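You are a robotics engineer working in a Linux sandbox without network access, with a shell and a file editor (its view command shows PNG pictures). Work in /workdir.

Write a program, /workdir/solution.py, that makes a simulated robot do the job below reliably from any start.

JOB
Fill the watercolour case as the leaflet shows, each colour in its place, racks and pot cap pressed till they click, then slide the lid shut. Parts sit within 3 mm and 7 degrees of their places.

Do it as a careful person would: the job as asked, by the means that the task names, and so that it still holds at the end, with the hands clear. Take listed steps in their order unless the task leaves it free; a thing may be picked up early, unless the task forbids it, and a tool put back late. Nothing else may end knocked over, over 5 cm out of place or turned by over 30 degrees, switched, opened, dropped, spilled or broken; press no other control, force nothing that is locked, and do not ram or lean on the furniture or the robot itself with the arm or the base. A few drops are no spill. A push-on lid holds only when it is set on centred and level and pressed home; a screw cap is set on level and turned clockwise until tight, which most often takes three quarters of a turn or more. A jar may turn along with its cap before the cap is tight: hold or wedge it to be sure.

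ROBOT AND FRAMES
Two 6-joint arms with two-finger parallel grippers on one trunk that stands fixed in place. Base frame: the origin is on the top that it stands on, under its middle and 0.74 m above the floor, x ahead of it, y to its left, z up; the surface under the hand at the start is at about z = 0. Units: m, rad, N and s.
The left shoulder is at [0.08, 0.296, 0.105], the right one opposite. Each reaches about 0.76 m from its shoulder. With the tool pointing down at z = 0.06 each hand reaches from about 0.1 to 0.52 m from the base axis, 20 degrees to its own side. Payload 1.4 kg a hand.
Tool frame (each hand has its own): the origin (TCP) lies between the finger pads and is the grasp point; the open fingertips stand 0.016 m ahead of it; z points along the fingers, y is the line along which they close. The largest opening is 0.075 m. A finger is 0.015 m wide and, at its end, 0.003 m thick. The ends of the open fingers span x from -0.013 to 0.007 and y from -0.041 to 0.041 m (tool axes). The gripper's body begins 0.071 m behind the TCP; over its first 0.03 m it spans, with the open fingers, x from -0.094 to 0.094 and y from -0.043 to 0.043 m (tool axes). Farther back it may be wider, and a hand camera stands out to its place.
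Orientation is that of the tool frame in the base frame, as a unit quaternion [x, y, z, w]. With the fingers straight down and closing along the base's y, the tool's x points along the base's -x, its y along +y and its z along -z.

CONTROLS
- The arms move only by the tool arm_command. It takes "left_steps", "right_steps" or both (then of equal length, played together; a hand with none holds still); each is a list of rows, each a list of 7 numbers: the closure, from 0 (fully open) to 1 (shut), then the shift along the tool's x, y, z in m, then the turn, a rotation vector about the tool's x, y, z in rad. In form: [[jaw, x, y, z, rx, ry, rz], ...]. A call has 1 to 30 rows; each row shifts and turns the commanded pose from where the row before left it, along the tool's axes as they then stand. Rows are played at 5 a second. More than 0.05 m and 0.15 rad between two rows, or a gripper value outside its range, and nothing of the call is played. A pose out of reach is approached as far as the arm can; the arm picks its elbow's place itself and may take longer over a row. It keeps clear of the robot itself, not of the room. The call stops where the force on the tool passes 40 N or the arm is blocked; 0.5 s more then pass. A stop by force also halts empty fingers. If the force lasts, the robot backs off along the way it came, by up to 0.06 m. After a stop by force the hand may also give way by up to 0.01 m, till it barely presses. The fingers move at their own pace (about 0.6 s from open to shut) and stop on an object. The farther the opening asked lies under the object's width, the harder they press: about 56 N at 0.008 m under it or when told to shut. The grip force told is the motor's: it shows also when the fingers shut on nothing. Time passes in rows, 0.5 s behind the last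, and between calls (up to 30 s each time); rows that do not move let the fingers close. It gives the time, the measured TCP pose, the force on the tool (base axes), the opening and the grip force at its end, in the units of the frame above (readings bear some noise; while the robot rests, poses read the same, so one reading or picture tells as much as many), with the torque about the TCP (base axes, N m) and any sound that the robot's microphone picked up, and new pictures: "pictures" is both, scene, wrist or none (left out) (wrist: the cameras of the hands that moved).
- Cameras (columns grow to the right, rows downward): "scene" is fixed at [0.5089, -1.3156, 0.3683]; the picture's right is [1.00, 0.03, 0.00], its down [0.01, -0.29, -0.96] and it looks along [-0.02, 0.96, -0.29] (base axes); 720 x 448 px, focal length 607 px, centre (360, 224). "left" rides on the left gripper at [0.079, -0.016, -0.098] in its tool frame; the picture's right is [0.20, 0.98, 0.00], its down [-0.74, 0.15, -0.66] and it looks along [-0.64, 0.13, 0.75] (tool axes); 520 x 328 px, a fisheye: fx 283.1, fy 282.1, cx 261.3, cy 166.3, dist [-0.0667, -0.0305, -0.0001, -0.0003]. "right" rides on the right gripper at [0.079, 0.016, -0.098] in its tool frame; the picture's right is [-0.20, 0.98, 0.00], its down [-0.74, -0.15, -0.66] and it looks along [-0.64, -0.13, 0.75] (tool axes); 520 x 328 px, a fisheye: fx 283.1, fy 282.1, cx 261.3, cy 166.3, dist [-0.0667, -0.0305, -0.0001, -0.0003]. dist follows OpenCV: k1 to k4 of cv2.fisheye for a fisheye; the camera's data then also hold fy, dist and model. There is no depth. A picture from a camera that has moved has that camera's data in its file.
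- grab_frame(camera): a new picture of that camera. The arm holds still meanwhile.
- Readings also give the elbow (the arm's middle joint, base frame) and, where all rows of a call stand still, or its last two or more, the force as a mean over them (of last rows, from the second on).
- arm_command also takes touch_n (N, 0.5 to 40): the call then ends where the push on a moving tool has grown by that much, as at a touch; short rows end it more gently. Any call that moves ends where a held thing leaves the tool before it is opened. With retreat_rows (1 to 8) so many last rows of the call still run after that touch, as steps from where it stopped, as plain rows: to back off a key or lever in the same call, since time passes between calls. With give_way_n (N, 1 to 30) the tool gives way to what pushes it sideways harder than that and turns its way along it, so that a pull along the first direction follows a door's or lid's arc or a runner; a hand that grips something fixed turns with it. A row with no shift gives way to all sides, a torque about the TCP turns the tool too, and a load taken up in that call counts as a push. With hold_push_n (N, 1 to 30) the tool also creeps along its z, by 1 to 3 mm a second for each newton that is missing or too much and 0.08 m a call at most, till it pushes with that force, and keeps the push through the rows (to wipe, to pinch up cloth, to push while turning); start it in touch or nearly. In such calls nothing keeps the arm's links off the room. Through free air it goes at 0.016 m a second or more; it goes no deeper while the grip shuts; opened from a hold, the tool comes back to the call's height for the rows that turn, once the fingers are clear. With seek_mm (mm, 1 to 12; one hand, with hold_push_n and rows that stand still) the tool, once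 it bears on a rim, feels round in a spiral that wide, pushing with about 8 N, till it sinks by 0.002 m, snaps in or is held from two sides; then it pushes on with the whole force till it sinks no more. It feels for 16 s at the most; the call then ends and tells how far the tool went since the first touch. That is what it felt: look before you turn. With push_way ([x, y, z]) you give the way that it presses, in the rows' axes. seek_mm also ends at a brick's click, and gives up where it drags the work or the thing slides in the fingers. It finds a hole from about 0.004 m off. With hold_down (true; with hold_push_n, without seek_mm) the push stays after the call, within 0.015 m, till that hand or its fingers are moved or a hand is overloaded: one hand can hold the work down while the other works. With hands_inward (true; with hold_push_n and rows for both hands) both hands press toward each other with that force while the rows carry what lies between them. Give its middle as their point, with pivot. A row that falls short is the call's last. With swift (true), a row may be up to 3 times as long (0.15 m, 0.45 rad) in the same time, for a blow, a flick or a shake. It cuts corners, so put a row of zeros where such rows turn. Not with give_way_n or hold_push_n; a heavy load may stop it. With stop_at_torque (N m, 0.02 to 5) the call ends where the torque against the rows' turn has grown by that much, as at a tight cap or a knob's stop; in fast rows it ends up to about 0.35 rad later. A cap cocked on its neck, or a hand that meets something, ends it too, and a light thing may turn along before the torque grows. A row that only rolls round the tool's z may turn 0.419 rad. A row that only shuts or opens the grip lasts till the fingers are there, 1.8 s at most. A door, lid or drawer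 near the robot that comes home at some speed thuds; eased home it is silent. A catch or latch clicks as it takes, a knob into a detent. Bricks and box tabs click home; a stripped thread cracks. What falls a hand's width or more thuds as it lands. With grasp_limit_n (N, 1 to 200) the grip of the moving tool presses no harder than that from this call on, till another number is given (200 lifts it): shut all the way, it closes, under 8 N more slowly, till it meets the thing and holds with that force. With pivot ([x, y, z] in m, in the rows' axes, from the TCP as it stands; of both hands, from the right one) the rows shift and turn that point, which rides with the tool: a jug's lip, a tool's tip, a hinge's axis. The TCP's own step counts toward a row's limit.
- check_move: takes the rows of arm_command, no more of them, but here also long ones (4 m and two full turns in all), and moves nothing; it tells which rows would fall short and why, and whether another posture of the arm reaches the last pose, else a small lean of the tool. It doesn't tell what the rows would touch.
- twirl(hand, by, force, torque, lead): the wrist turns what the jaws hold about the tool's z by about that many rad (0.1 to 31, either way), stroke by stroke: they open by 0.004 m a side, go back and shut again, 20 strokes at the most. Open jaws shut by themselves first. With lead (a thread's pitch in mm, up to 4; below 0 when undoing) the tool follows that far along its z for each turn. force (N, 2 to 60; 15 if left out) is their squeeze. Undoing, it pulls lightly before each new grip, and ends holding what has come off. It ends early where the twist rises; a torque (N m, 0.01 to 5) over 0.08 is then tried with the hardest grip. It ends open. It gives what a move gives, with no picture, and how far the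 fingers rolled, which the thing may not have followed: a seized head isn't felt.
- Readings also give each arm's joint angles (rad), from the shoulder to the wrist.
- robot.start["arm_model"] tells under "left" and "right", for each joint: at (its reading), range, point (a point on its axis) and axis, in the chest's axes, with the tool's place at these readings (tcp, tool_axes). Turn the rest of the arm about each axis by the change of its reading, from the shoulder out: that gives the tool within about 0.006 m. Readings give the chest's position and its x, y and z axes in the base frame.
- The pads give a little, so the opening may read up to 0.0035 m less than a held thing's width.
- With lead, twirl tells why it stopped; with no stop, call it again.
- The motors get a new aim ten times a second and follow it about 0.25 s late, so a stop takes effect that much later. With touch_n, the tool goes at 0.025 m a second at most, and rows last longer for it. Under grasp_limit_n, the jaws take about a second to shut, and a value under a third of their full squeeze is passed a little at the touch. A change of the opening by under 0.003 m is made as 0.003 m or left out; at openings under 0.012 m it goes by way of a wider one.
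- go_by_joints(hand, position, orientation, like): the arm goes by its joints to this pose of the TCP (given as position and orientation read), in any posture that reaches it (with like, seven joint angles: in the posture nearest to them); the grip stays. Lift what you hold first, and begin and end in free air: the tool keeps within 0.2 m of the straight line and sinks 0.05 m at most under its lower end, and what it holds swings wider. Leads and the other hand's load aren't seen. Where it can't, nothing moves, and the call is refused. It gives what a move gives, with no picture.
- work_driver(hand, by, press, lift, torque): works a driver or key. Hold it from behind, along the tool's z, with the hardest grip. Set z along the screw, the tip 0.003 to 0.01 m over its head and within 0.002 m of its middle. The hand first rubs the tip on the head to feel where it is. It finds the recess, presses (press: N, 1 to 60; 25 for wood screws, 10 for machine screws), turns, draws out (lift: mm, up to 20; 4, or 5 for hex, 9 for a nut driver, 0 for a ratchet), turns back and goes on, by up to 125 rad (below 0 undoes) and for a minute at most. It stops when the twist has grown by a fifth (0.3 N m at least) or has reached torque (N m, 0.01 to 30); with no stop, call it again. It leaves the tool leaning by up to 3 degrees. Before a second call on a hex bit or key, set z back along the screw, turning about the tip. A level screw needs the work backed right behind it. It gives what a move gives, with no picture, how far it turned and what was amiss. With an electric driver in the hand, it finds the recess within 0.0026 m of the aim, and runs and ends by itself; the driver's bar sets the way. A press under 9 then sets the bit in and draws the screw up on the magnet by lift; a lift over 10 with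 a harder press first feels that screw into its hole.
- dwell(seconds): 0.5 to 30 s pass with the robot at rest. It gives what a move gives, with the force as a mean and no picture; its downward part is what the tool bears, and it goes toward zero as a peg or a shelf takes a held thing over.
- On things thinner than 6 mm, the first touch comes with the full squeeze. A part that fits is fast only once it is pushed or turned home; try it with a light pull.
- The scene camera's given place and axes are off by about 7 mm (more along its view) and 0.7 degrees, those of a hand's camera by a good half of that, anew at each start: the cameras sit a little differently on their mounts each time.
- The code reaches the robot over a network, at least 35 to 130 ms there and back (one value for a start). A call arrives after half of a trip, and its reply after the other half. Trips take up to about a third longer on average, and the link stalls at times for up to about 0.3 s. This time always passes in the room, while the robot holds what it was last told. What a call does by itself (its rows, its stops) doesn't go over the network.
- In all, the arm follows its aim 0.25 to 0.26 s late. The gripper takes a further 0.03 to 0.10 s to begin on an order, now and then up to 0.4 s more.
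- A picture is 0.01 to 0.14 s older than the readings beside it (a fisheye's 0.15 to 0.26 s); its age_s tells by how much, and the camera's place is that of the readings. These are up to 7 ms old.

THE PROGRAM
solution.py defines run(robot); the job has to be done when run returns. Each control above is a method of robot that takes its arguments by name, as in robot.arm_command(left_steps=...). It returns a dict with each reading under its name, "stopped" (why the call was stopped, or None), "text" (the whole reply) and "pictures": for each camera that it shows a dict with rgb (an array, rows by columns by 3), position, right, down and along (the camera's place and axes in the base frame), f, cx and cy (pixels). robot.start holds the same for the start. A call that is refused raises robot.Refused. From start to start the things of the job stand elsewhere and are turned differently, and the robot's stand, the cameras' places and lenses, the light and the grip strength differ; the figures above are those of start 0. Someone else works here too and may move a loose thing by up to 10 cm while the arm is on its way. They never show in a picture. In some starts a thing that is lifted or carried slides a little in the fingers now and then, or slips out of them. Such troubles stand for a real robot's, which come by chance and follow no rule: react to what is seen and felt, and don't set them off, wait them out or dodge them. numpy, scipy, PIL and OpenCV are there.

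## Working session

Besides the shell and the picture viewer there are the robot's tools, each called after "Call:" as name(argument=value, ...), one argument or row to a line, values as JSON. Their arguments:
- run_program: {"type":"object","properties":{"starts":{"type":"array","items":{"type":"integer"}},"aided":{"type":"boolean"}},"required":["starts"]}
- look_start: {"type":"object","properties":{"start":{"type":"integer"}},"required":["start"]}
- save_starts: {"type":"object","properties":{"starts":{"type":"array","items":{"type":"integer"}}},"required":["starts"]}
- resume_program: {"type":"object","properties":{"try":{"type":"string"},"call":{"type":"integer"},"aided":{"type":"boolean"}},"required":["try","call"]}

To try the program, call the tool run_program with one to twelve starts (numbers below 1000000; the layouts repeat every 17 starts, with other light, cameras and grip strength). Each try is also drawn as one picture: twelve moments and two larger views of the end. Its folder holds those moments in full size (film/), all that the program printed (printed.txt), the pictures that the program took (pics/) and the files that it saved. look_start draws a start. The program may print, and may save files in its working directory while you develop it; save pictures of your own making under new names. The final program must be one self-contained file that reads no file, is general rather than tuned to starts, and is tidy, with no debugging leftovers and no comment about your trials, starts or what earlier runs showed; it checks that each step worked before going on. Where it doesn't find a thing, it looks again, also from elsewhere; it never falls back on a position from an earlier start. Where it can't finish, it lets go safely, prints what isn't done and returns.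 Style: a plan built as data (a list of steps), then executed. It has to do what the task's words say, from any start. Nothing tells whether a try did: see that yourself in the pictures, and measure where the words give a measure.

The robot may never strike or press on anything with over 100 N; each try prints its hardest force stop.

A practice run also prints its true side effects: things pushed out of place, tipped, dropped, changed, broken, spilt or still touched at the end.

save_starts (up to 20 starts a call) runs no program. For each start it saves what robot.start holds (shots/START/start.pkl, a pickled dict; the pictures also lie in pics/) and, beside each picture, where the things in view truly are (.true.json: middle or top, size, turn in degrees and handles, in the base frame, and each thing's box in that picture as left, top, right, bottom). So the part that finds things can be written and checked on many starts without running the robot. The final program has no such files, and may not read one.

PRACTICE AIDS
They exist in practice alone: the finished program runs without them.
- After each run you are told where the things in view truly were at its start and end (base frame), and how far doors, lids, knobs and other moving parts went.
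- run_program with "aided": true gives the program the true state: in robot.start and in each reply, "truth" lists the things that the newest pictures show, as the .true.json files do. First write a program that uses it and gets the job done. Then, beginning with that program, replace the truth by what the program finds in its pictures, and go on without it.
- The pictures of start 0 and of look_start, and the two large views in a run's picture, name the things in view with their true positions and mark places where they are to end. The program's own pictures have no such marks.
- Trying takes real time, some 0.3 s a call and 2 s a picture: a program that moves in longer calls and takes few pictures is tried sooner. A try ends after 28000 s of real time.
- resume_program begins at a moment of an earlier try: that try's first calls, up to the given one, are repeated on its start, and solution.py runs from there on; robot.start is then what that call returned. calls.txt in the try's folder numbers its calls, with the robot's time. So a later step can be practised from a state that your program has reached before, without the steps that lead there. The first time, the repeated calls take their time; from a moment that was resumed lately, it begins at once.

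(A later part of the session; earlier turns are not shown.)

View /workdir/pics/a.png

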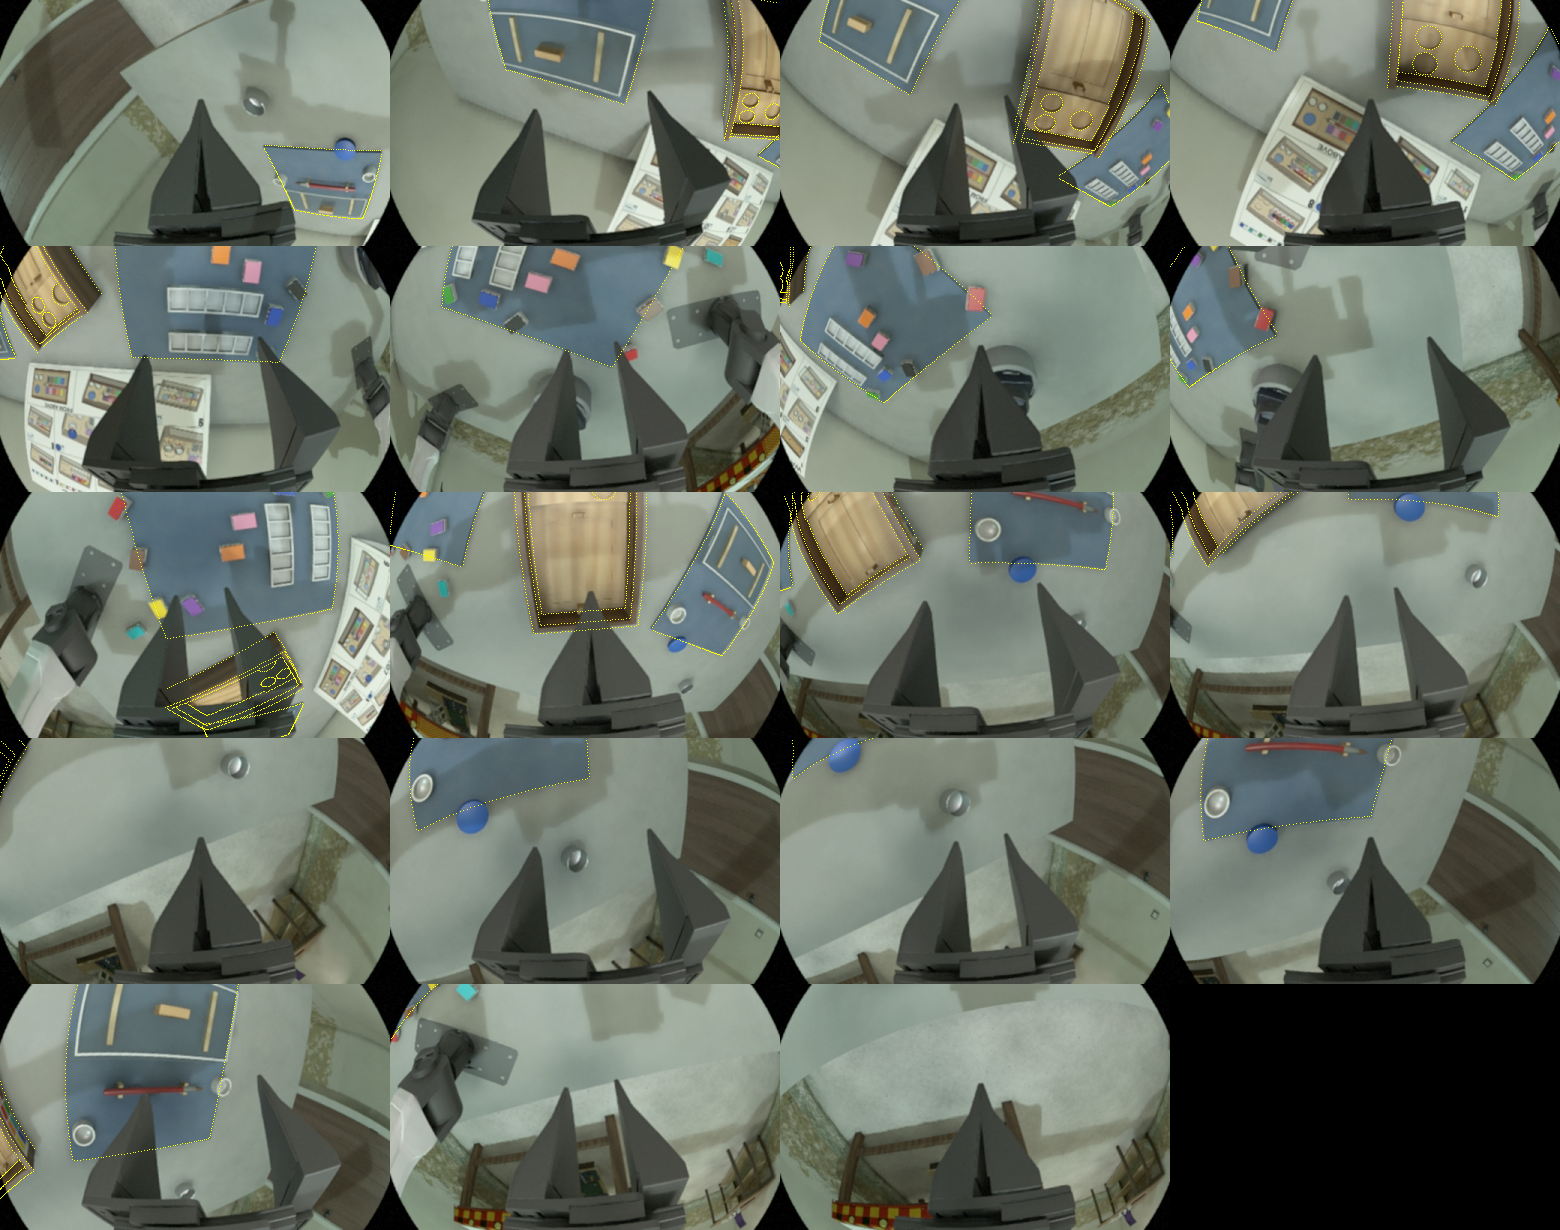

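```bash
cd /workdir && wc -l src/* && cat src/a_geometry.py src/b_vision.py
```

```text
   246 src/a_geometry.py
   430 src/b_vision.py
   144 src/c_scene.py
   201 src/d_arm.py
    83 src/e_calibration.py
   145 src/f_parts.py
   191 src/g_room.py
   109 src/h_survey.py
   112 src/i_find.py
   178 src/j_grasps.py
   147 src/j_slides.py
   330 src/k_handler.py
   337 src/l_worker.py
    48 src/m_plan.py
  2701 total
"""Fill the watercolour case as its leaflet shows and slide the lid shut.

The hand cameras do the measuring: wire models of the case and its parts are fitted to the edges
in their pictures, which also calibrates the soft arms. The job is the list PLAN at the end.
Poses are 4 x 4 matrices in the base frame; a part's origin is the middle of its underside.
"""
from collections import Counter
from contextlib import suppress
from copy import copy
from dataclasses import dataclass
from functools import cache

import cv2
import numpy as np
from scipy.linalg import block_diag
from scipy.sparse import csr_matrix
from scipy.sparse.csgraph import dijkstra
from scipy.spatial.transform import Rotation

MM = 0.001
DEG = np.pi / 180
UP = np.array([0.0, 0.0, 1.0])


class Trouble(Exception):
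    """A step did not work out."""


# ---------------------------------------------------------------- poses (most take stacks of them)

def pose(at=(0, 0, 0), turn=None):
    at = np.asarray(at, float)
    T = np.tile(np.eye(4), at.shape[:-1] + (1, 1))
    T[..., :3, 3] = at
    if turn is not None:
        T[..., :3, :3] = turn
    return T


def shift(x=0.0, y=0.0, z=0.0):
    return pose(np.stack(np.broadcast_arrays(x, y, z), -1))


def spin(axis, angle):
    T = np.tile(np.eye(4), np.shape(angle) + (1, 1))
    a, b = (axis + 1) % 3, (axis + 2) % 3
    T[..., a, a] = T[..., b, b] = np.cos(angle)
    T[..., b, a] = np.sin(angle)
    T[..., a, b] = -np.sin(angle)
    return T


def rot_x(angle):
    return spin(0, angle)


def rot_y(angle):
    return spin(1, angle)


def rot_z(angle):
    return spin(2, angle)


def rot(vector):
    return pose(turn=cv2.Rodrigues(np.array(vector, float))[0])


def flat(x, y, yaw, z=0.0):
    return shift(x, y, z) @ rot_z(yaw)


def inv(T):
    turn = np.swapaxes(T[..., :3, :3], -1, -2)
    return pose(-(turn @ T[..., :3, 3:])[..., 0], turn)


def apply(T, points):
    moved = np.asarray(points) @ np.swapaxes(T[..., :3, :3], -1, -2)
    return moved + (T[..., :3, 3] if np.ndim(points) == 1 else T[..., None, :3, 3])


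def rotvec(T):
    return Rotation.from_matrix(T[..., :3, :3]).as_rotvec()


def nudge(T, step):
    """T shifted by step[:3] and turned about its own origin by step[3:], in base axes."""
    return pose(T[:3, 3] + step[:3], rot(step[3:])[:3, :3] @ T[:3, :3])


def between(A, B):
    """The nudge that takes A to B."""
    return np.concatenate([B[..., :3, 3] - A[..., :3, 3], rotvec(B @ inv(A))], -1)


def heading(v):
    return np.arctan2(v[..., 1], v[..., 0])


def yaw_of(T):
    return heading(T[..., 0])


def tilt_of(T):
    return np.arccos(np.clip(T[..., 2, 2], -1, 1))


def level(T, z=0.0):
    return flat(*T[:2, 3], yaw_of(T), z)


def levelled(T):
    """T turned the short way so that one of its axes stands upright."""
    axis = np.abs(T[2, :3]).argmax()
    way = np.cross(T[:3, axis] * np.sign(T[2, axis]), UP)
    return nudge(T, np.r_[0, 0, 0, unit(way) * np.arcsin(norm(way))])


def wrap(angle, period=2 * np.pi):
    return (angle + period / 2) % period - period / 2


def norm(v):
    return np.sqrt((np.asarray(v) ** 2).sum(-1))


def unit(v):
    return v / (norm(v)[..., None] + 1e-12)


def ramp(value, low, high):
    return np.clip((value - low) / (high - low), 0, 1)


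def combinations(*choices):
    """Every combination of the choices, as one flat array for each."""
    return [grid.ravel() for grid in np.meshgrid(*choices, indexing="ij")]


def box_distance(points, low, high):
    """Signed distance of points from an axis-aligned box."""
    d = np.maximum(np.asarray(low) - points, points - np.asarray(high))
    return norm(np.maximum(d, 0)) + np.minimum(d.max(-1), 0)


def ball_gap(balls, others):
    """The least gap between two sets of balls (x, y, z, radius)."""
    apart = norm(balls[..., :, None, :3] - others[..., None, :, :3])
    return (apart - balls[..., :, None, 3] - others[..., None, :, 3]).min((-1, -2))


def placed(T, balls):
    centres = apply(T, balls[:, :3])
    return np.concatenate([centres, np.broadcast_to(balls[:, 3:], centres.shape[:-1] + (1,))], -1)


DOWN = rot_y(np.pi)


# ---------------------------------------------------------------- arm kinematics
# Joints: base yaw, shoulder, elbow, wrist pitch, wrist yaw, roll; the same signs for both arms.

SHOULDER, UPPER_ARM, FOREARM, WRIST = 0.02, 0.264, (0.245, 0.06), 0.074
TOOL = np.array([0.044, 0.0, 0.1662])
JOINT_LOW = np.array([-2.58, -1.53, 0.25, -1.535, -1.53, -2.055])
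JOINT_HIGH = np.array([2.58, 2.05, 3.05, 1.535, 1.53, 2.055])
JOINT_AXES = (2, 1, 1, 1, 0, 2)


def links(root, q):
    """The frames that the six joints turn, and the tool's."""
    q = np.moveaxis(q, -1, 0)
    base = pose(root) @ rot_z(q[0])
    shoulder = base @ shift(SHOULDER) @ rot_y(q[1])
    elbow = shoulder @ shift(z=UPPER_ARM) @ rot_y(q[2] - np.pi / 2)
    pitch = elbow @ shift(FOREARM[0], 0, FOREARM[1]) @ rot_y(q[3] - np.pi / 2)
    centre = pitch @ shift(z=-WRIST) @ rot_x(q[4])
    roll = centre @ rot_z(q[5])
    return base, shoulder, elbow, pitch, centre, roll, roll @ DOWN @ pose(TOOL)


def forward(root, q):
    return links(root, q)[-1]


def inverse(root, T):
    """Joint angles for a tool pose; not a number where it is too far away."""
    centre = apply(T, -TOOL) - root
    yaw = heading(centre)
    M = rot_z(-yaw) @ T @ DOWN
    pitch = np.arctan2(M[..., 0, 2], M[..., 2, 2])
    r = norm(centre[..., :2]) - SHOULDER + WRIST * np.sin(pitch)
    z = centre[..., 2] + WRIST * np.cos(pitch)
    fore = np.hypot(*FOREARM)
    cosine = (r * r + z * z - UPPER_ARM ** 2 - fore ** 2) / (2 * UPPER_ARM * fore)
    bend = np.where(np.abs(cosine) <= 1, np.arccos(np.clip(cosine, -1, 1)), np.nan)
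    shoulder = np.arctan2(r, z) - np.arctan2(fore * np.sin(bend), UPPER_ARM + fore * cosine)
    elbow = bend + np.arctan2(FOREARM[1], FOREARM[0])
    return np.stack([yaw, shoulder, elbow, pitch - shoulder - elbow + np.pi,
                     -np.arcsin(np.clip(M[..., 1, 2], -1, 1)), np.arctan2(M[..., 1, 0], M[..., 1, 1])], -1)


def twists(frames, axes, point):
    """As columns, the nudges of a point that turns about an axis of each frame give."""
    return np.array([[*np.cross(F[:3, axis], point - F[:3, 3]), *F[:3, axis]] for F, axis in zip(frames, axes)]).T


def jacobian(root, q, point):
    return twists(links(root, q), JOINT_AXES, point)


# The robot as balls (x, y, z, radius). The hand's are in the tool frame, a finger's y from its pad.
FINGER_BALLS = MM * np.array([
    [4.5, 1.3, 14, 2], [-3, 1.3, 14, 2], [4.5, 2, 6, 2.5], [-8, 2, 6, 2.5], [4, 2.5, -2, 3],
    [-11, 2.5, -2, 3], [3, 3.5, -11, 4], [-14, 3.5, -11, 4], [2, 5.5, -21, 6], [-18, 5.5, -21, 6],
    [0, 8, -32, 8], [-22, 8, -32, 8], [-3, 11, -45, 11], [-27, 11, -45, 11],
    [-3, 12, -60, 12], [-45, 11, -50, 11], [-65, 12, -61, 12], [-83, 12, -66, 11]])
BODY_BALLS = MM * np.array(
    [[x, y, -80, 12] for x in (0, -28, -56, -83) for y in (-33, 0, 33)]
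    + [[-44, 0, z, 36] for z in (-112, -140, -170)] + [[x, 0, -108, 10] for x in (5, 30, 55)])
CAMERA_BALL = MM * np.array([87, 0, -107, 21])
HAND_OUTLINE = MM * np.array([[0, 0, -20, 55], [-45, 0, -80, 65], [-44, 0, -150, 42], [20, 0, -95, 50], [85, 0, -107, 40]])
UPPER_BALLS = np.array([[0, 0, z, 0.04 if z else 0.048] for z in np.linspace(0, UPPER_ARM, 7)]
                       + [[0, y, UPPER_ARM, 0.04] for y in (-0.03, 0.03)])
FORE_BALLS = np.array([[x, 0, FOREARM[1], 0.038] for x in np.linspace(0.03, FOREARM[0], 6)]
                      + [[FOREARM[0], y, FOREARM[1], 0.038] for y in (-0.03, 0.03)])
MOTOR_BALLS = np.array([[0.035, 0, -WRIST, 0.038], [0.072, 0, -WRIST, 0.04]])
PILLAR_BALLS = np.array([[0, 0, -0.09, 0.038], [0, 0, -0.06, 0.038]])
MAST_BALLS = np.array([[0, 0, 0.01, 0.056], [0, 0, 0.04, 0.057], [0, 0, 0.08, 0.041]]
                      + [[0.004 - 0.31 * s, 0, 0.07 + 0.95 * s, 0.027] for s in np.arange(0.03, 0.75, 0.035)])
FOOT = MM * np.array([39, 103, 59])     # the box round an arm's foot that the controller keeps the hand out of


def hand_balls(side, gap):
    camera = CAMERA_BALL + (0, -0.018 * side, 0, 0)
    return np.vstack([(FINGER_BALLS + (0, gap / 2, 0, 0)) * (1, s, 1, 1) for s in (1, -1)]
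                     + [BODY_BALLS, camera])


def arm_balls(root, q):
    """Balls round the pillar and upper arm, balls round the forearm and wrist, and the tool pose."""
    base, shoulder, elbow, pitch, _, _, tool = links(root, q)
    upper = np.concatenate([placed(base, PILLAR_BALLS), placed(shoulder, UPPER_BALLS)], -2)
    return upper, np.concatenate([placed(elbow, FORE_BALLS), placed(pitch, MOTOR_BALLS)], -2), tool

# ---------------------------------------------------------------- pictures

class View:
    """A picture, its lens, the camera's pose T and the pixels that show nothing of use."""

    def __init__(self, picture):
        self.rgb = np.asarray(picture["rgb"])
        self.focal = np.array([picture["f"], picture.get("fy", picture["f"])])
        self.centre = np.array([picture["cx"], picture["cy"]])
        self.dist = picture.get("dist")
        axes = np.array([picture["right"], picture["down"], picture["along"]]).T
        self.T = pose(picture["position"], Rotation.from_matrix(axes).as_matrix())
        rows, columns = np.indices(self.rgb.shape[:2])
        self.off_lens = np.zeros(self.rgb.shape[:2], bool)
        if self.dist is not None:
            self.off_lens = np.hypot(columns - self.centre[0], rows - self.centre[1]) > 0.88 * self.focal[0]
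        self.blocked = self.off_lens.copy()
        self.gain = np.ones(3, np.float32)
        self._tone = None

    @property
    def eye(self):
        return self.T[:3, 3]

    @property
    def tone(self):
        """The white-balanced picture on a square-root scale, on which grain is about even."""
        if self._tone is None:
            smooth = cv2.GaussianBlur(self.rgb.astype(np.float32), (0, 0), 0.6)
            self._tone = np.sqrt(smooth * self.gain + 4)
        return self._tone

    def balance(self, gain):
        self.gain, self._tone = np.float32(gain), None

    def project(self, points):
        local = (points - self.T[:3, 3]) @ self.T[:3, :3]
        if self.dist is None:
            return local[..., :2] / np.maximum(local[..., 2:], 1e-3) * self.focal + self.centre
        radius = np.hypot(local[..., 0], local[..., 1]) + 1e-12
        angle = np.arctan2(radius, local[..., 2])
        bent = np.minimum(angle, 1.2) ** 2
        bent = angle * np.polyval([*self.dist[::-1], 1], bent)
        return local[..., :2] * (bent / radius)[..., None] * self.focal + self.centre

    def sees(self, pixels, blocked=None):
        blocked = self.blocked if blocked is None else blocked
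        u, v = np.round(pixels[..., 0]).astype(int), np.round(pixels[..., 1]).astype(int)
        height, width = blocked.shape
        inside = (u > 1) & (u < width - 2) & (v > 1) & (v < height - 2)
        return inside & ~blocked[np.clip(v, 0, height - 1), np.clip(u, 0, width - 1)]

    def cover(self, hulls, margin=2):
        """The pixels covered by convex bodies, each given by its corners."""
        mask = np.zeros(self.blocked.shape, np.uint8)
        for corners in hulls:
            points = (corners[:, None] + np.linspace(0, 1, 5)[:, None, None, None]
                      * (corners[None] - corners[:, None])).reshape(-1, 3)
            points = points[unit(points - self.eye) @ self.T[:3, 2] > 0.2]
            if len(points) > 2:
                cv2.fillConvexPoly(mask, cv2.convexHull(np.int32(self.project(points) + 0.5)), 1)
        return cv2.dilate(mask, np.ones((2 * margin + 1,) * 2, np.uint8)) > 0

    def without(self, hulls):
        """The same view with these convex bodies in the way."""
        view = copy(self)
        view._tone, view.blocked = self.tone, self.blocked | self.cover(hulls, 1)
        return view

    def cover_balls(self, balls):
        mask = np.zeros(self.blocked.shape, np.uint8)
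        rays = balls[:, :3] - self.eye
        for ball, ray, pixel in zip(balls, rays, self.project(balls[:, :3])):
            if unit(ray) @ self.T[:3, 2] > 0.3:
                radius = int(1.25 * self.focal[0] * ball[3] / norm(ray)) + 3
                cv2.circle(mask, (int(pixel[0]), int(pixel[1])), radius, 1, -1)
        return mask > 0


def sample(image, pixels, how=cv2.INTER_LINEAR):
    grid = np.float32(pixels if pixels.ndim == 3 else pixels[None])
    values = cv2.remap(image, grid[..., 0], grid[..., 1], how, borderMode=cv2.BORDER_REPLICATE)
    return values if pixels.ndim == 3 else values[0]


def warmth(tone):
    """Log of red over blue: above zero on wood, below it on the boards."""
    return 2 * np.log(tone[..., 0] / tone[..., 2])


def likeness(tone, colour):
    """From 0 to 1, how much pixels look like a colour, lit or in shadow."""
    ratio = 2 * np.log(tone / colour)
    light = ratio.mean(-1, keepdims=True)
    spread = 0.12 + 0.35 * np.std(2 * np.log(colour))
    return np.exp(-((ratio - light) ** 2).mean(-1) / (2 * spread ** 2) - light[..., 0] ** 2 / (2 * 0.55 ** 2))


# ---------------------------------------------------------------- wire models
# A wire is an array of rows (point, tangent, look). Seen from outside, the face that an edge
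# bounds lies to the left of its tangent, and the look tells how that face shows against the rest.

ANY, BRIGHT, DARK, LINE, PAINTED, WARM, COOL = range(7)


def edge(a, b, look=ANY, step=4.0):
    """Samples along a straight edge given in mm."""
    a, b = np.array(a, float), np.array(b, float)
    count = max(2, int(round(norm(b - a) / step)))
    along = (np.arange(count)[:, None] + 0.5) / count
    return np.c_[MM * (a + along * (b - a)), np.tile(unit(b - a), (count, 1)), np.full(count, look)]


def loop(corners, look, step=4.0):
    return np.vstack([edge(a, b, look, step) for a, b in zip(corners, np.roll(corners, -1, 0))])


def rectangle(half_x, half_y, z, x=0.0, y=0.0):
    return np.array([[x + i * half_x, y + j * half_y, z] for i, j in ((1, -1), (1, 1), (-1, 1), (-1, -1))])


def ring(radius, z, look, x=0.0, y=0.0, count=32):
    c, s = np.cos(np.arange(count) * 2 * np.pi / count), np.sin(np.arange(count) * 2 * np.pi / count)
    return np.c_[MM * (x + radius * c), MM * (y + radius * s), np.full(count, MM * z), -s, c, 0 * c, np.full(count, look)]


def facing(wire, eye):
    """Which samples of a level, anticlockwise outline lie on sides that the eye sees."""
    return (np.cross(wire[:, 3:6], UP) * (eye - wire[:, :3])).sum(1) > 0


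def silhouette(half_x, half_y, low, high, eye, look, step):
    """The level edges that outline an upright box: low on the near sides, high on the far ones."""
    wire = loop(rectangle(half_x, half_y, high), look, step)
    wire[facing(wire, eye), 2] = MM * low
    return wire


def behind(points, eye, boxes):
    """Which points are hidden from the eye by any of the boxes (low, high; mm)."""
    way = eye - points
    way[np.abs(way) < 1e-9] = 1e-9
    hidden = np.zeros(len(points), bool)
    for low, high in boxes:
        a, b = (MM * (np.array(low) + 0.2) - points) / way, (MM * (np.array(high) - 0.2) - points) / way
        hidden |= np.minimum(np.maximum(a, b).min(1), 1) > np.maximum(np.minimum(a, b).max(1), 0)
    return hidden


def box_corners(low, high):
    return np.array([[x, y, z] for x in (low[0], high[0]) for y in (low[1], high[1]) for z in (low[2], high[2])])


# The case in mm: x runs to its open end, y to the row of warm colours.
CASE_LENGTH, CASE_WIDTH, CASE_HEIGHT = 128, 75, 51
INNER_LENGTH, INNER_WIDTH, SILL, FLOOR, DECK, DECK_EDGE = 120, 65, 41.6, 13, 18.4, 44
GROOVE = (42.7, 47.2)
POT_SEAT, WELL_SEATS = (83, 27.8), ((64, -30.1), (102, -30.1))
RACK_SEATS = ((-41.7, 26), (-41.7, -26))
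CASE_WALLS = [((-CASE_LENGTH, INNER_WIDTH, 0), (CASE_LENGTH, CASE_WIDTH, CASE_HEIGHT)),
              ((-CASE_LENGTH, -CASE_WIDTH, 0), (CASE_LENGTH, -INNER_WIDTH, CASE_HEIGHT)),
              ((-CASE_LENGTH, -CASE_WIDTH, 0), (-INNER_LENGTH, CASE_WIDTH, CASE_HEIGHT)),
              ((INNER_LENGTH, -CASE_WIDTH, 0), (CASE_LENGTH, CASE_WIDTH, SILL)),
              ((-CASE_LENGTH, -CASE_WIDTH, 0), (CASE_LENGTH, CASE_WIDTH, FLOOR)),
              ((DECK_EDGE, -CASE_WIDTH, 0), (CASE_LENGTH, CASE_WIDTH, DECK))]
BOARD_SIZE, BOARD_HEIGHT = (156.4, 132), 6
LEAFLET_WIDTH, LEAFLET_TOP = 211.5, (146, 266)


def case_outline(eye, up=UP):
    wire = silhouette(CASE_LENGTH, CASE_WIDTH, 0, CASE_HEIGHT, eye, WARM, 5)
    sill = (wire[:, 0] > MM * (CASE_LENGTH - 0.1)) & (np.abs(wire[:, 1]) < MM * INNER_WIDTH) & (wire[:, 2] > 0)
    wire[sill, 2] = MM * SILL
    return wire[~behind(wire[:, :3], eye, CASE_WALLS)]


def case_edges():
    a, b, top, x, y = CASE_LENGTH, CASE_WIDTH, CASE_HEIGHT, INNER_LENGTH, INNER_WIDTH
    lines = [((a, b, top), (-a, b, top)), ((-a, b, top), (-a, -b, top)), ((-a, -b, top), (a, -b, top)),
             ((a, -y, SILL), (a, y, SILL)), ((x, -y, SILL), (x, y, SILL))]
    floor = [((DECK_EDGE, y, FLOOR), (-x, y, FLOOR)), ((-x, y, FLOOR), (-x, -y, FLOOR)),
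             ((-x, -y, FLOOR), (DECK_EDGE, -y, FLOOR)), ((DECK_EDGE, -y, DECK), (x, -y, DECK)),
             ((x, -y, DECK), (x, y, DECK)), ((x, y, DECK), (DECK_EDGE, y, DECK))]
    return np.vstack([edge(*line) for line in lines] + [edge(*line, BRIGHT) for line in floor]
                     + [loop(rectangle(a, b, 0), DARK, 6)])


CASE_EDGES = case_edges()
CASE_MOUTH = loop(rectangle(INNER_LENGTH, INNER_WIDTH, CASE_HEIGHT)[::-1], ANY)
CASE_MOUTH = CASE_MOUTH[CASE_MOUTH[:, 0] < MM * (INNER_LENGTH - 0.1)]


def case_wire(eye, up=UP):
    seats = [ring(19.5, DECK, DARK, *POT_SEAT)] + [ring(16.5, DECK, DARK, *seat) for seat in WELL_SEATS]
    mouth = CASE_MOUTH.copy()
    inside = facing(mouth, eye)     # there the groove's lower edge shows better than the rim
    mouth[inside, 2], mouth[inside, 6] = MM * GROOVE[0], DARK
    wire = np.vstack([CASE_EDGES, mouth] + seats)
    return wire[~behind(wire[:, :3], eye, CASE_WALLS)]


def board_outline(eye, up=UP):
    return silhouette(*BOARD_SIZE, 0, BOARD_HEIGHT, eye, COOL, 6)


def board_wire(eye, up=UP):
    wire = silhouette(*BOARD_SIZE, 0, BOARD_HEIGHT, eye, DARK, 5)
    wire[wire[:, 2] > 0, 6] = ANY
    return wire


def leaflet_corners():
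    (back, top), half = LEAFLET_TOP, LEAFLET_WIDTH
    return np.array([[0, half, 0], [0, -half, 0], [back, -half, top], [back, half, top]], float)


def leaflet_wire(eye, up=UP):
    return loop(leaflet_corners(), BRIGHT, 8)


PAN_BODY, PAINT = (10, 15, 10.5), (9.5, 14.5, 12.7)


def pan_wire(eye, up=UP):
    """The paint's outline and the edges of the white body, whichever way up the pan lies."""
    wires = []
    if eye[2] > MM * PAINT[2] + 0.15 * norm(eye):
        wires.append(silhouette(*PAINT[:2], PAN_BODY[2], PAINT[2], eye, PAINTED, 2.2))
    half = np.array(PAN_BODY) / (1, 1, 2)
    middle = half * UP
    shown = {(axis, sign): sign * (eye[axis] / MM - middle[axis]) > half[axis] + 0.06 * norm(eye) / MM
             for axis in range(3) for sign in (1, -1)}
    for (axis, sign), visible in shown.items():
        if not visible or (axis, sign) == (2, 1):
            continue
        normal, u = sign * np.eye(3)[axis], np.eye(3)[(axis + 1) % 3]
        for out in (u, np.cross(normal, u), -u, -np.cross(normal, u)):
            other = (int(np.argmax(np.abs(out))), int(round(out.sum())))
            along, spot = np.cross(normal, out) * half, middle + (normal + out) * half
            if normal @ up > 0.7:
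                wires.append(edge(spot - along, spot + along, BRIGHT, 2.2))
                if other == (2, 1) and not wires[0][0, 6] == PAINTED:
                    spot = (normal + UP) * PAINT
                    wires.append(edge(spot - 0.9 * along, spot + 0.9 * along, ANY, 2.2))
            elif not shown[other] and other != (2, 1):
                wires.append(edge(spot - along, spot + along, ANY, 3))
    return np.vstack(wires)


RACK, CELL, CELL_PITCH, CELL_FLOOR = (61.5, 18.5, 10), (10.6, 15.6), 24, 2


def rack_top():
    cells = [loop(rectangle(*CELL, RACK[2], CELL_PITCH * i)[::-1], BRIGHT, 3.5) for i in range(-2, 3)]
    return np.vstack([loop(rectangle(*RACK), BRIGHT, 3)] + cells)


RACK_TOP = rack_top()


def rack_wire(eye, up=UP):
    return RACK_TOP


WELL, POT, CAP = (16.2, 17), (18.8, 24), (20.7, 10)
WELL_MOUTH = 13.6


def cylinder_wire(radius, height, eye, top, bottom=ANY):
    """The outline of a cylinder; top and bottom are the looks of its ends when they face the eye."""
    wires = []
    for z, look, sign in ((height, top, 1), (0, bottom, -1)):
        end = ring(radius, z, look, count=44) * (1, 1, 1, sign, sign, 1, 1)
        if sign * (eye[2] - MM * z) < 0.1 * norm(eye):
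            end = ring(radius, z, ANY)
            end = end[facing(end, eye)]
        wires.append(end)
    if norm(eye[:2]) > 2.5 * MM * radius:
        for sign in (1, -1):
            angle = np.arctan2(eye[1], eye[0]) + sign * np.arccos(MM * radius / norm(eye[:2]))
            x, y = radius * np.cos(angle), radius * np.sin(angle)
            wires.append(edge((x, y, 0), (x, y, height), ANY, 3.5))
    return np.vstack(wires)


def well_wire(eye, up=UP):
    mouth = ring(WELL_MOUTH, WELL[1], BRIGHT) * (1, 1, 1, -1, -1, -1, 1)
    return np.vstack([cylinder_wire(*WELL, eye, BRIGHT, BRIGHT)] + [mouth] * bool(eye[2] > 0.3 * norm(eye)))


def pot_wire(eye, up=UP):
    return cylinder_wire(*POT, eye, ANY)


def cap_wire(eye, up=UP):
    return cylinder_wire(*CAP, eye, PAINTED, PAINTED)


BRUSH_RADIUS, BRUSH_BUTT, BRUSH_NECK, BRUSH_FERRULE, BRUSH_TIP = 4.0, -78, 41, 64.5, 79


def brush_wire(eye, up=UP):
    """The outline of the handle, ferrule and hair; the origin lies on the axis, x runs to the tip."""
    side = BRUSH_RADIUS * unit(np.cross(eye, (1, 0, 0)))
    top = BRUSH_RADIUS * unit(eye * (0, 1, 1))
    butt, neck, end, tip = np.outer([BRUSH_BUTT + BRUSH_RADIUS, BRUSH_NECK, BRUSH_FERRULE, BRUSH_TIP - 3], (1, 0, 0))
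    away = BRUSH_RADIUS * unit(np.cross(eye - MM * butt, side))
    return np.vstack([edge(butt - side, neck - side, PAINTED), edge(neck + side, butt + side, PAINTED),
                      edge(neck + top - 0.5 * side, neck + top + 0.5 * side, PAINTED, 0.7),
                      edge(butt + away + 0.25 * side, butt + away - 0.25 * side, PAINTED, 0.6),
                      edge(neck - side, end - side), edge(end + side, neck + side),
                      edge(end - side, tip - 0.2 * side, ANY, 2.5), edge(tip + 0.2 * side, end + side, ANY, 2.5)])


LID, LID_BAND, HANDLE = (123.5, 68.5, 3.6), (119.3, 61.2), (21.4, 7, 21)


def lid_wire(eye, up=UP):
    """The clear lid shows by its handle and a white band, which from afar is a mere line."""
    band = [loop(rectangle(*LID_BAND, LID[2]), LINE)]
    if norm(eye) < 0.22:
        band = [loop(rectangle(*np.add(LID_BAND, 1.65 * side), LID[2])[::side], BRIGHT) for side in (1, -1)]
    return np.vstack(band + [loop(rectangle(*HANDLE), ANY, 2)])


# A finger's outline in mm from its pad: down the outer front edge, over the tip, up the back of the pad.
FINGER_EDGES = np.array([[[7, 21.6, -45], [7, 7.45, -11.1]], [[7, 7.45, -11.1], [7, 2.8, 15]],
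                         [[7, 2.5, 16], [7, 0, 16]], [[-13.7, 0, 5], [-39, 0, -33]]])


def finger_wire(gap, eye):
    wires, gap = [], gap if gap > 0.0005 else -0.002
    for sign in (1, -1):
        pad_shown = gap > 0.02 and sign * eye[1] < gap / 2 - 0.012
        for ends, step in zip(FINGER_EDGES[:3 + pad_shown], (2.1, 2.1, 0.5, 2.7)):
            wires.append(edge(*((ends + (0, gap / MM / 2, 0)) * (1, sign, 1))[::sign], DARK, step))
    return np.vstack(wires)


def finger_hulls(gap):
    tip = [[7, 0, 16], [7, 2.7, 16], [-6.5, 0, 16], [-6.5, 2.7, 16]]
    knee = [[7, 0, -11], [7, 7.5, -11], [-24.5, 0, -11], [-24.5, 7.5, -11]]
    root = [[7, 0, -70], [7, 25, -70], [7, 23.5, -49], [-61, 0, -65], [-61, 20, -65]]
    hulls = [(np.array(piece) + (0, gap / MM / 2, 0)) * (1, sign, 1)
             for piece in (tip + knee, knee + root) for sign in (1, -1)]
    return [MM * hull for hull in hulls + [box_corners((-90, -62, -85), (7, 62, -61))]]


# ---------------------------------------------------------------- fitting a wire to a picture

@dataclass
class Fit:
    T: np.ndarray
    score: float        # share of the visible samples that lie on an edge
    count: int          # visible samples
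    info: np.ndarray    # what the picture alone tells about a nudge of T


def edge_strength(view, pixels, normals, looks, reach, blocked, paint):
    """Edges of the right look across each sample: their offsets in pixels and strengths, 0 to 1."""
    coarse = max(1.0, reach / 8)
    steps = np.arange(-reach - 2.5 * coarse, reach + 2.6 * coarse, 0.5 * coarse)
    line = pixels[:, None] + steps[:, None] * normals[:, None]
    along = normals[:, None, ::-1] * (1.3, -1.3)
    profile = sum(sample(view.tone, line + k * along, cv2.INTER_CUBIC) for k in (-1, 0, 1)) / 3
    profile = np.maximum(profile, 1)
    change = profile[:, 5:-3] - profile[:, 3:-5]
    grey = profile.mean(2)
    inner, outer = profile[:, 8:], profile[:, :-8]
    size, rise = norm(change) / np.sqrt(3), change.mean(2)
    strength, trust = size.copy(), np.ones_like(size)
    for look in np.unique(looks):
        rows = looks == look
        if look in (BRIGHT, DARK):
            strength[rows] = rise[rows] * (1 if look == BRIGHT else -1)
        elif look == LINE:
            ridge = grey[rows, 4:-4] - 0.5 * (grey[rows, 8:] + grey[rows, :-8])
            sides = grey[rows, 4:-4] - np.maximum(grey[rows, 8:], grey[rows, :-8])
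            strength[rows], trust[rows] = ridge, ramp(sides / np.maximum(ridge, 0.01), -0.3, 0.3)
        elif look == PAINTED and paint is not None:
            like = likeness(inner[rows], paint)
            trust[rows] = like * ramp(like - likeness(outer[rows], paint), -0.2, 0.15)
        elif look in (WARM, COOL):
            mask = ramp((1 if look == WARM else -1) * warmth(profile[rows]), 0.1, 0.35)
            strength[rows] = 2 * (mask[:, 5:-3] - mask[:, 3:-5])
    free = view.sees(line, blocked)
    free = free[:, 2:-6] & free[:, 6:-2]
    before, here, after = strength[:, :-2], strength[:, 1:-1], strength[:, 2:]
    peak = (here > before) & (here >= after) & (here > 0.06) & free[:, 1:-1]
    offsets = steps[5:-5] + 0.25 * coarse * (before - after) / np.minimum(before - 2 * here + after, -1e-9)
    here = np.maximum(here, 0)
    return np.where(peak, offsets, 0), peak * trust[:, 1:-1] * here ** 2 / (here ** 2 + 0.2 ** 2)


def fit(view, wire_of, T, spread, reaches=(8, 5, 3, 2), paint=None, blocked=None, hidden=None, start=None):
    """The pose near T at which a wire lies on the picture's edges.

    spread holds the doubt in T as six deviations or as a covariance, both for a nudge.
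    """
    blocked = view.blocked if blocked is None else blocked
    prior = np.diag(1 / np.square(spread)) if np.ndim(spread) == 1 else np.linalg.inv(spread)
    now = T if start is None else start
    for reach in np.repeat(reaches, 2):
        wire = wire_of(apply(inv(now), view.eye), now[2, :3])
        points = apply(now, wire[:, :3])
        pixels = view.project(points)
        shown = view.sees(pixels, blocked)
        if hidden is not None:
            shown &= ~hidden(points, view.eye)
        if shown.sum() < 6:
            return Fit(now, 0.0, 0, np.zeros((6, 6)))
        wire, points, pixels = wire[shown], points[shown], pixels[shown]
        slopes = np.stack([view.project(points + 1e-5 * e) - pixels for e in np.eye(3)], 2) / 1e-5
        tangents = unit(np.einsum("nij,nj->ni", slopes, wire[:, 3:6] @ now[:3, :3].T))
        normals = tangents[:, ::-1] * (1, -1)
        across = np.einsum("ni,nij->nj", normals, slopes)
        J = np.c_[across, np.cross(points - now[:3, 3], across)]
        offsets, strengths = edge_strength(view, pixels, normals, wire[:, 6], reach + 1, blocked, paint)
        step, rows, moved = np.zeros(6), np.arange(len(J)), between(T, now)
        for _ in range(5):
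            misses = offsets - (J @ step)[:, None]
            weights = strengths * np.exp(-0.5 * (misses / (reach / 2.5)) ** 2)
            best = weights.argmax(1)
            weight = weights[rows, best] / (0.3 + 0.1 * reach) ** 2
            info = J.T @ (J * weight[:, None])
            step = np.linalg.solve(info + prior, J.T @ (weight * offsets[rows, best]) - prior @ moved)
        now = nudge(now, step)
    return Fit(now, float(weights[rows, best].mean()), len(J), info)
```

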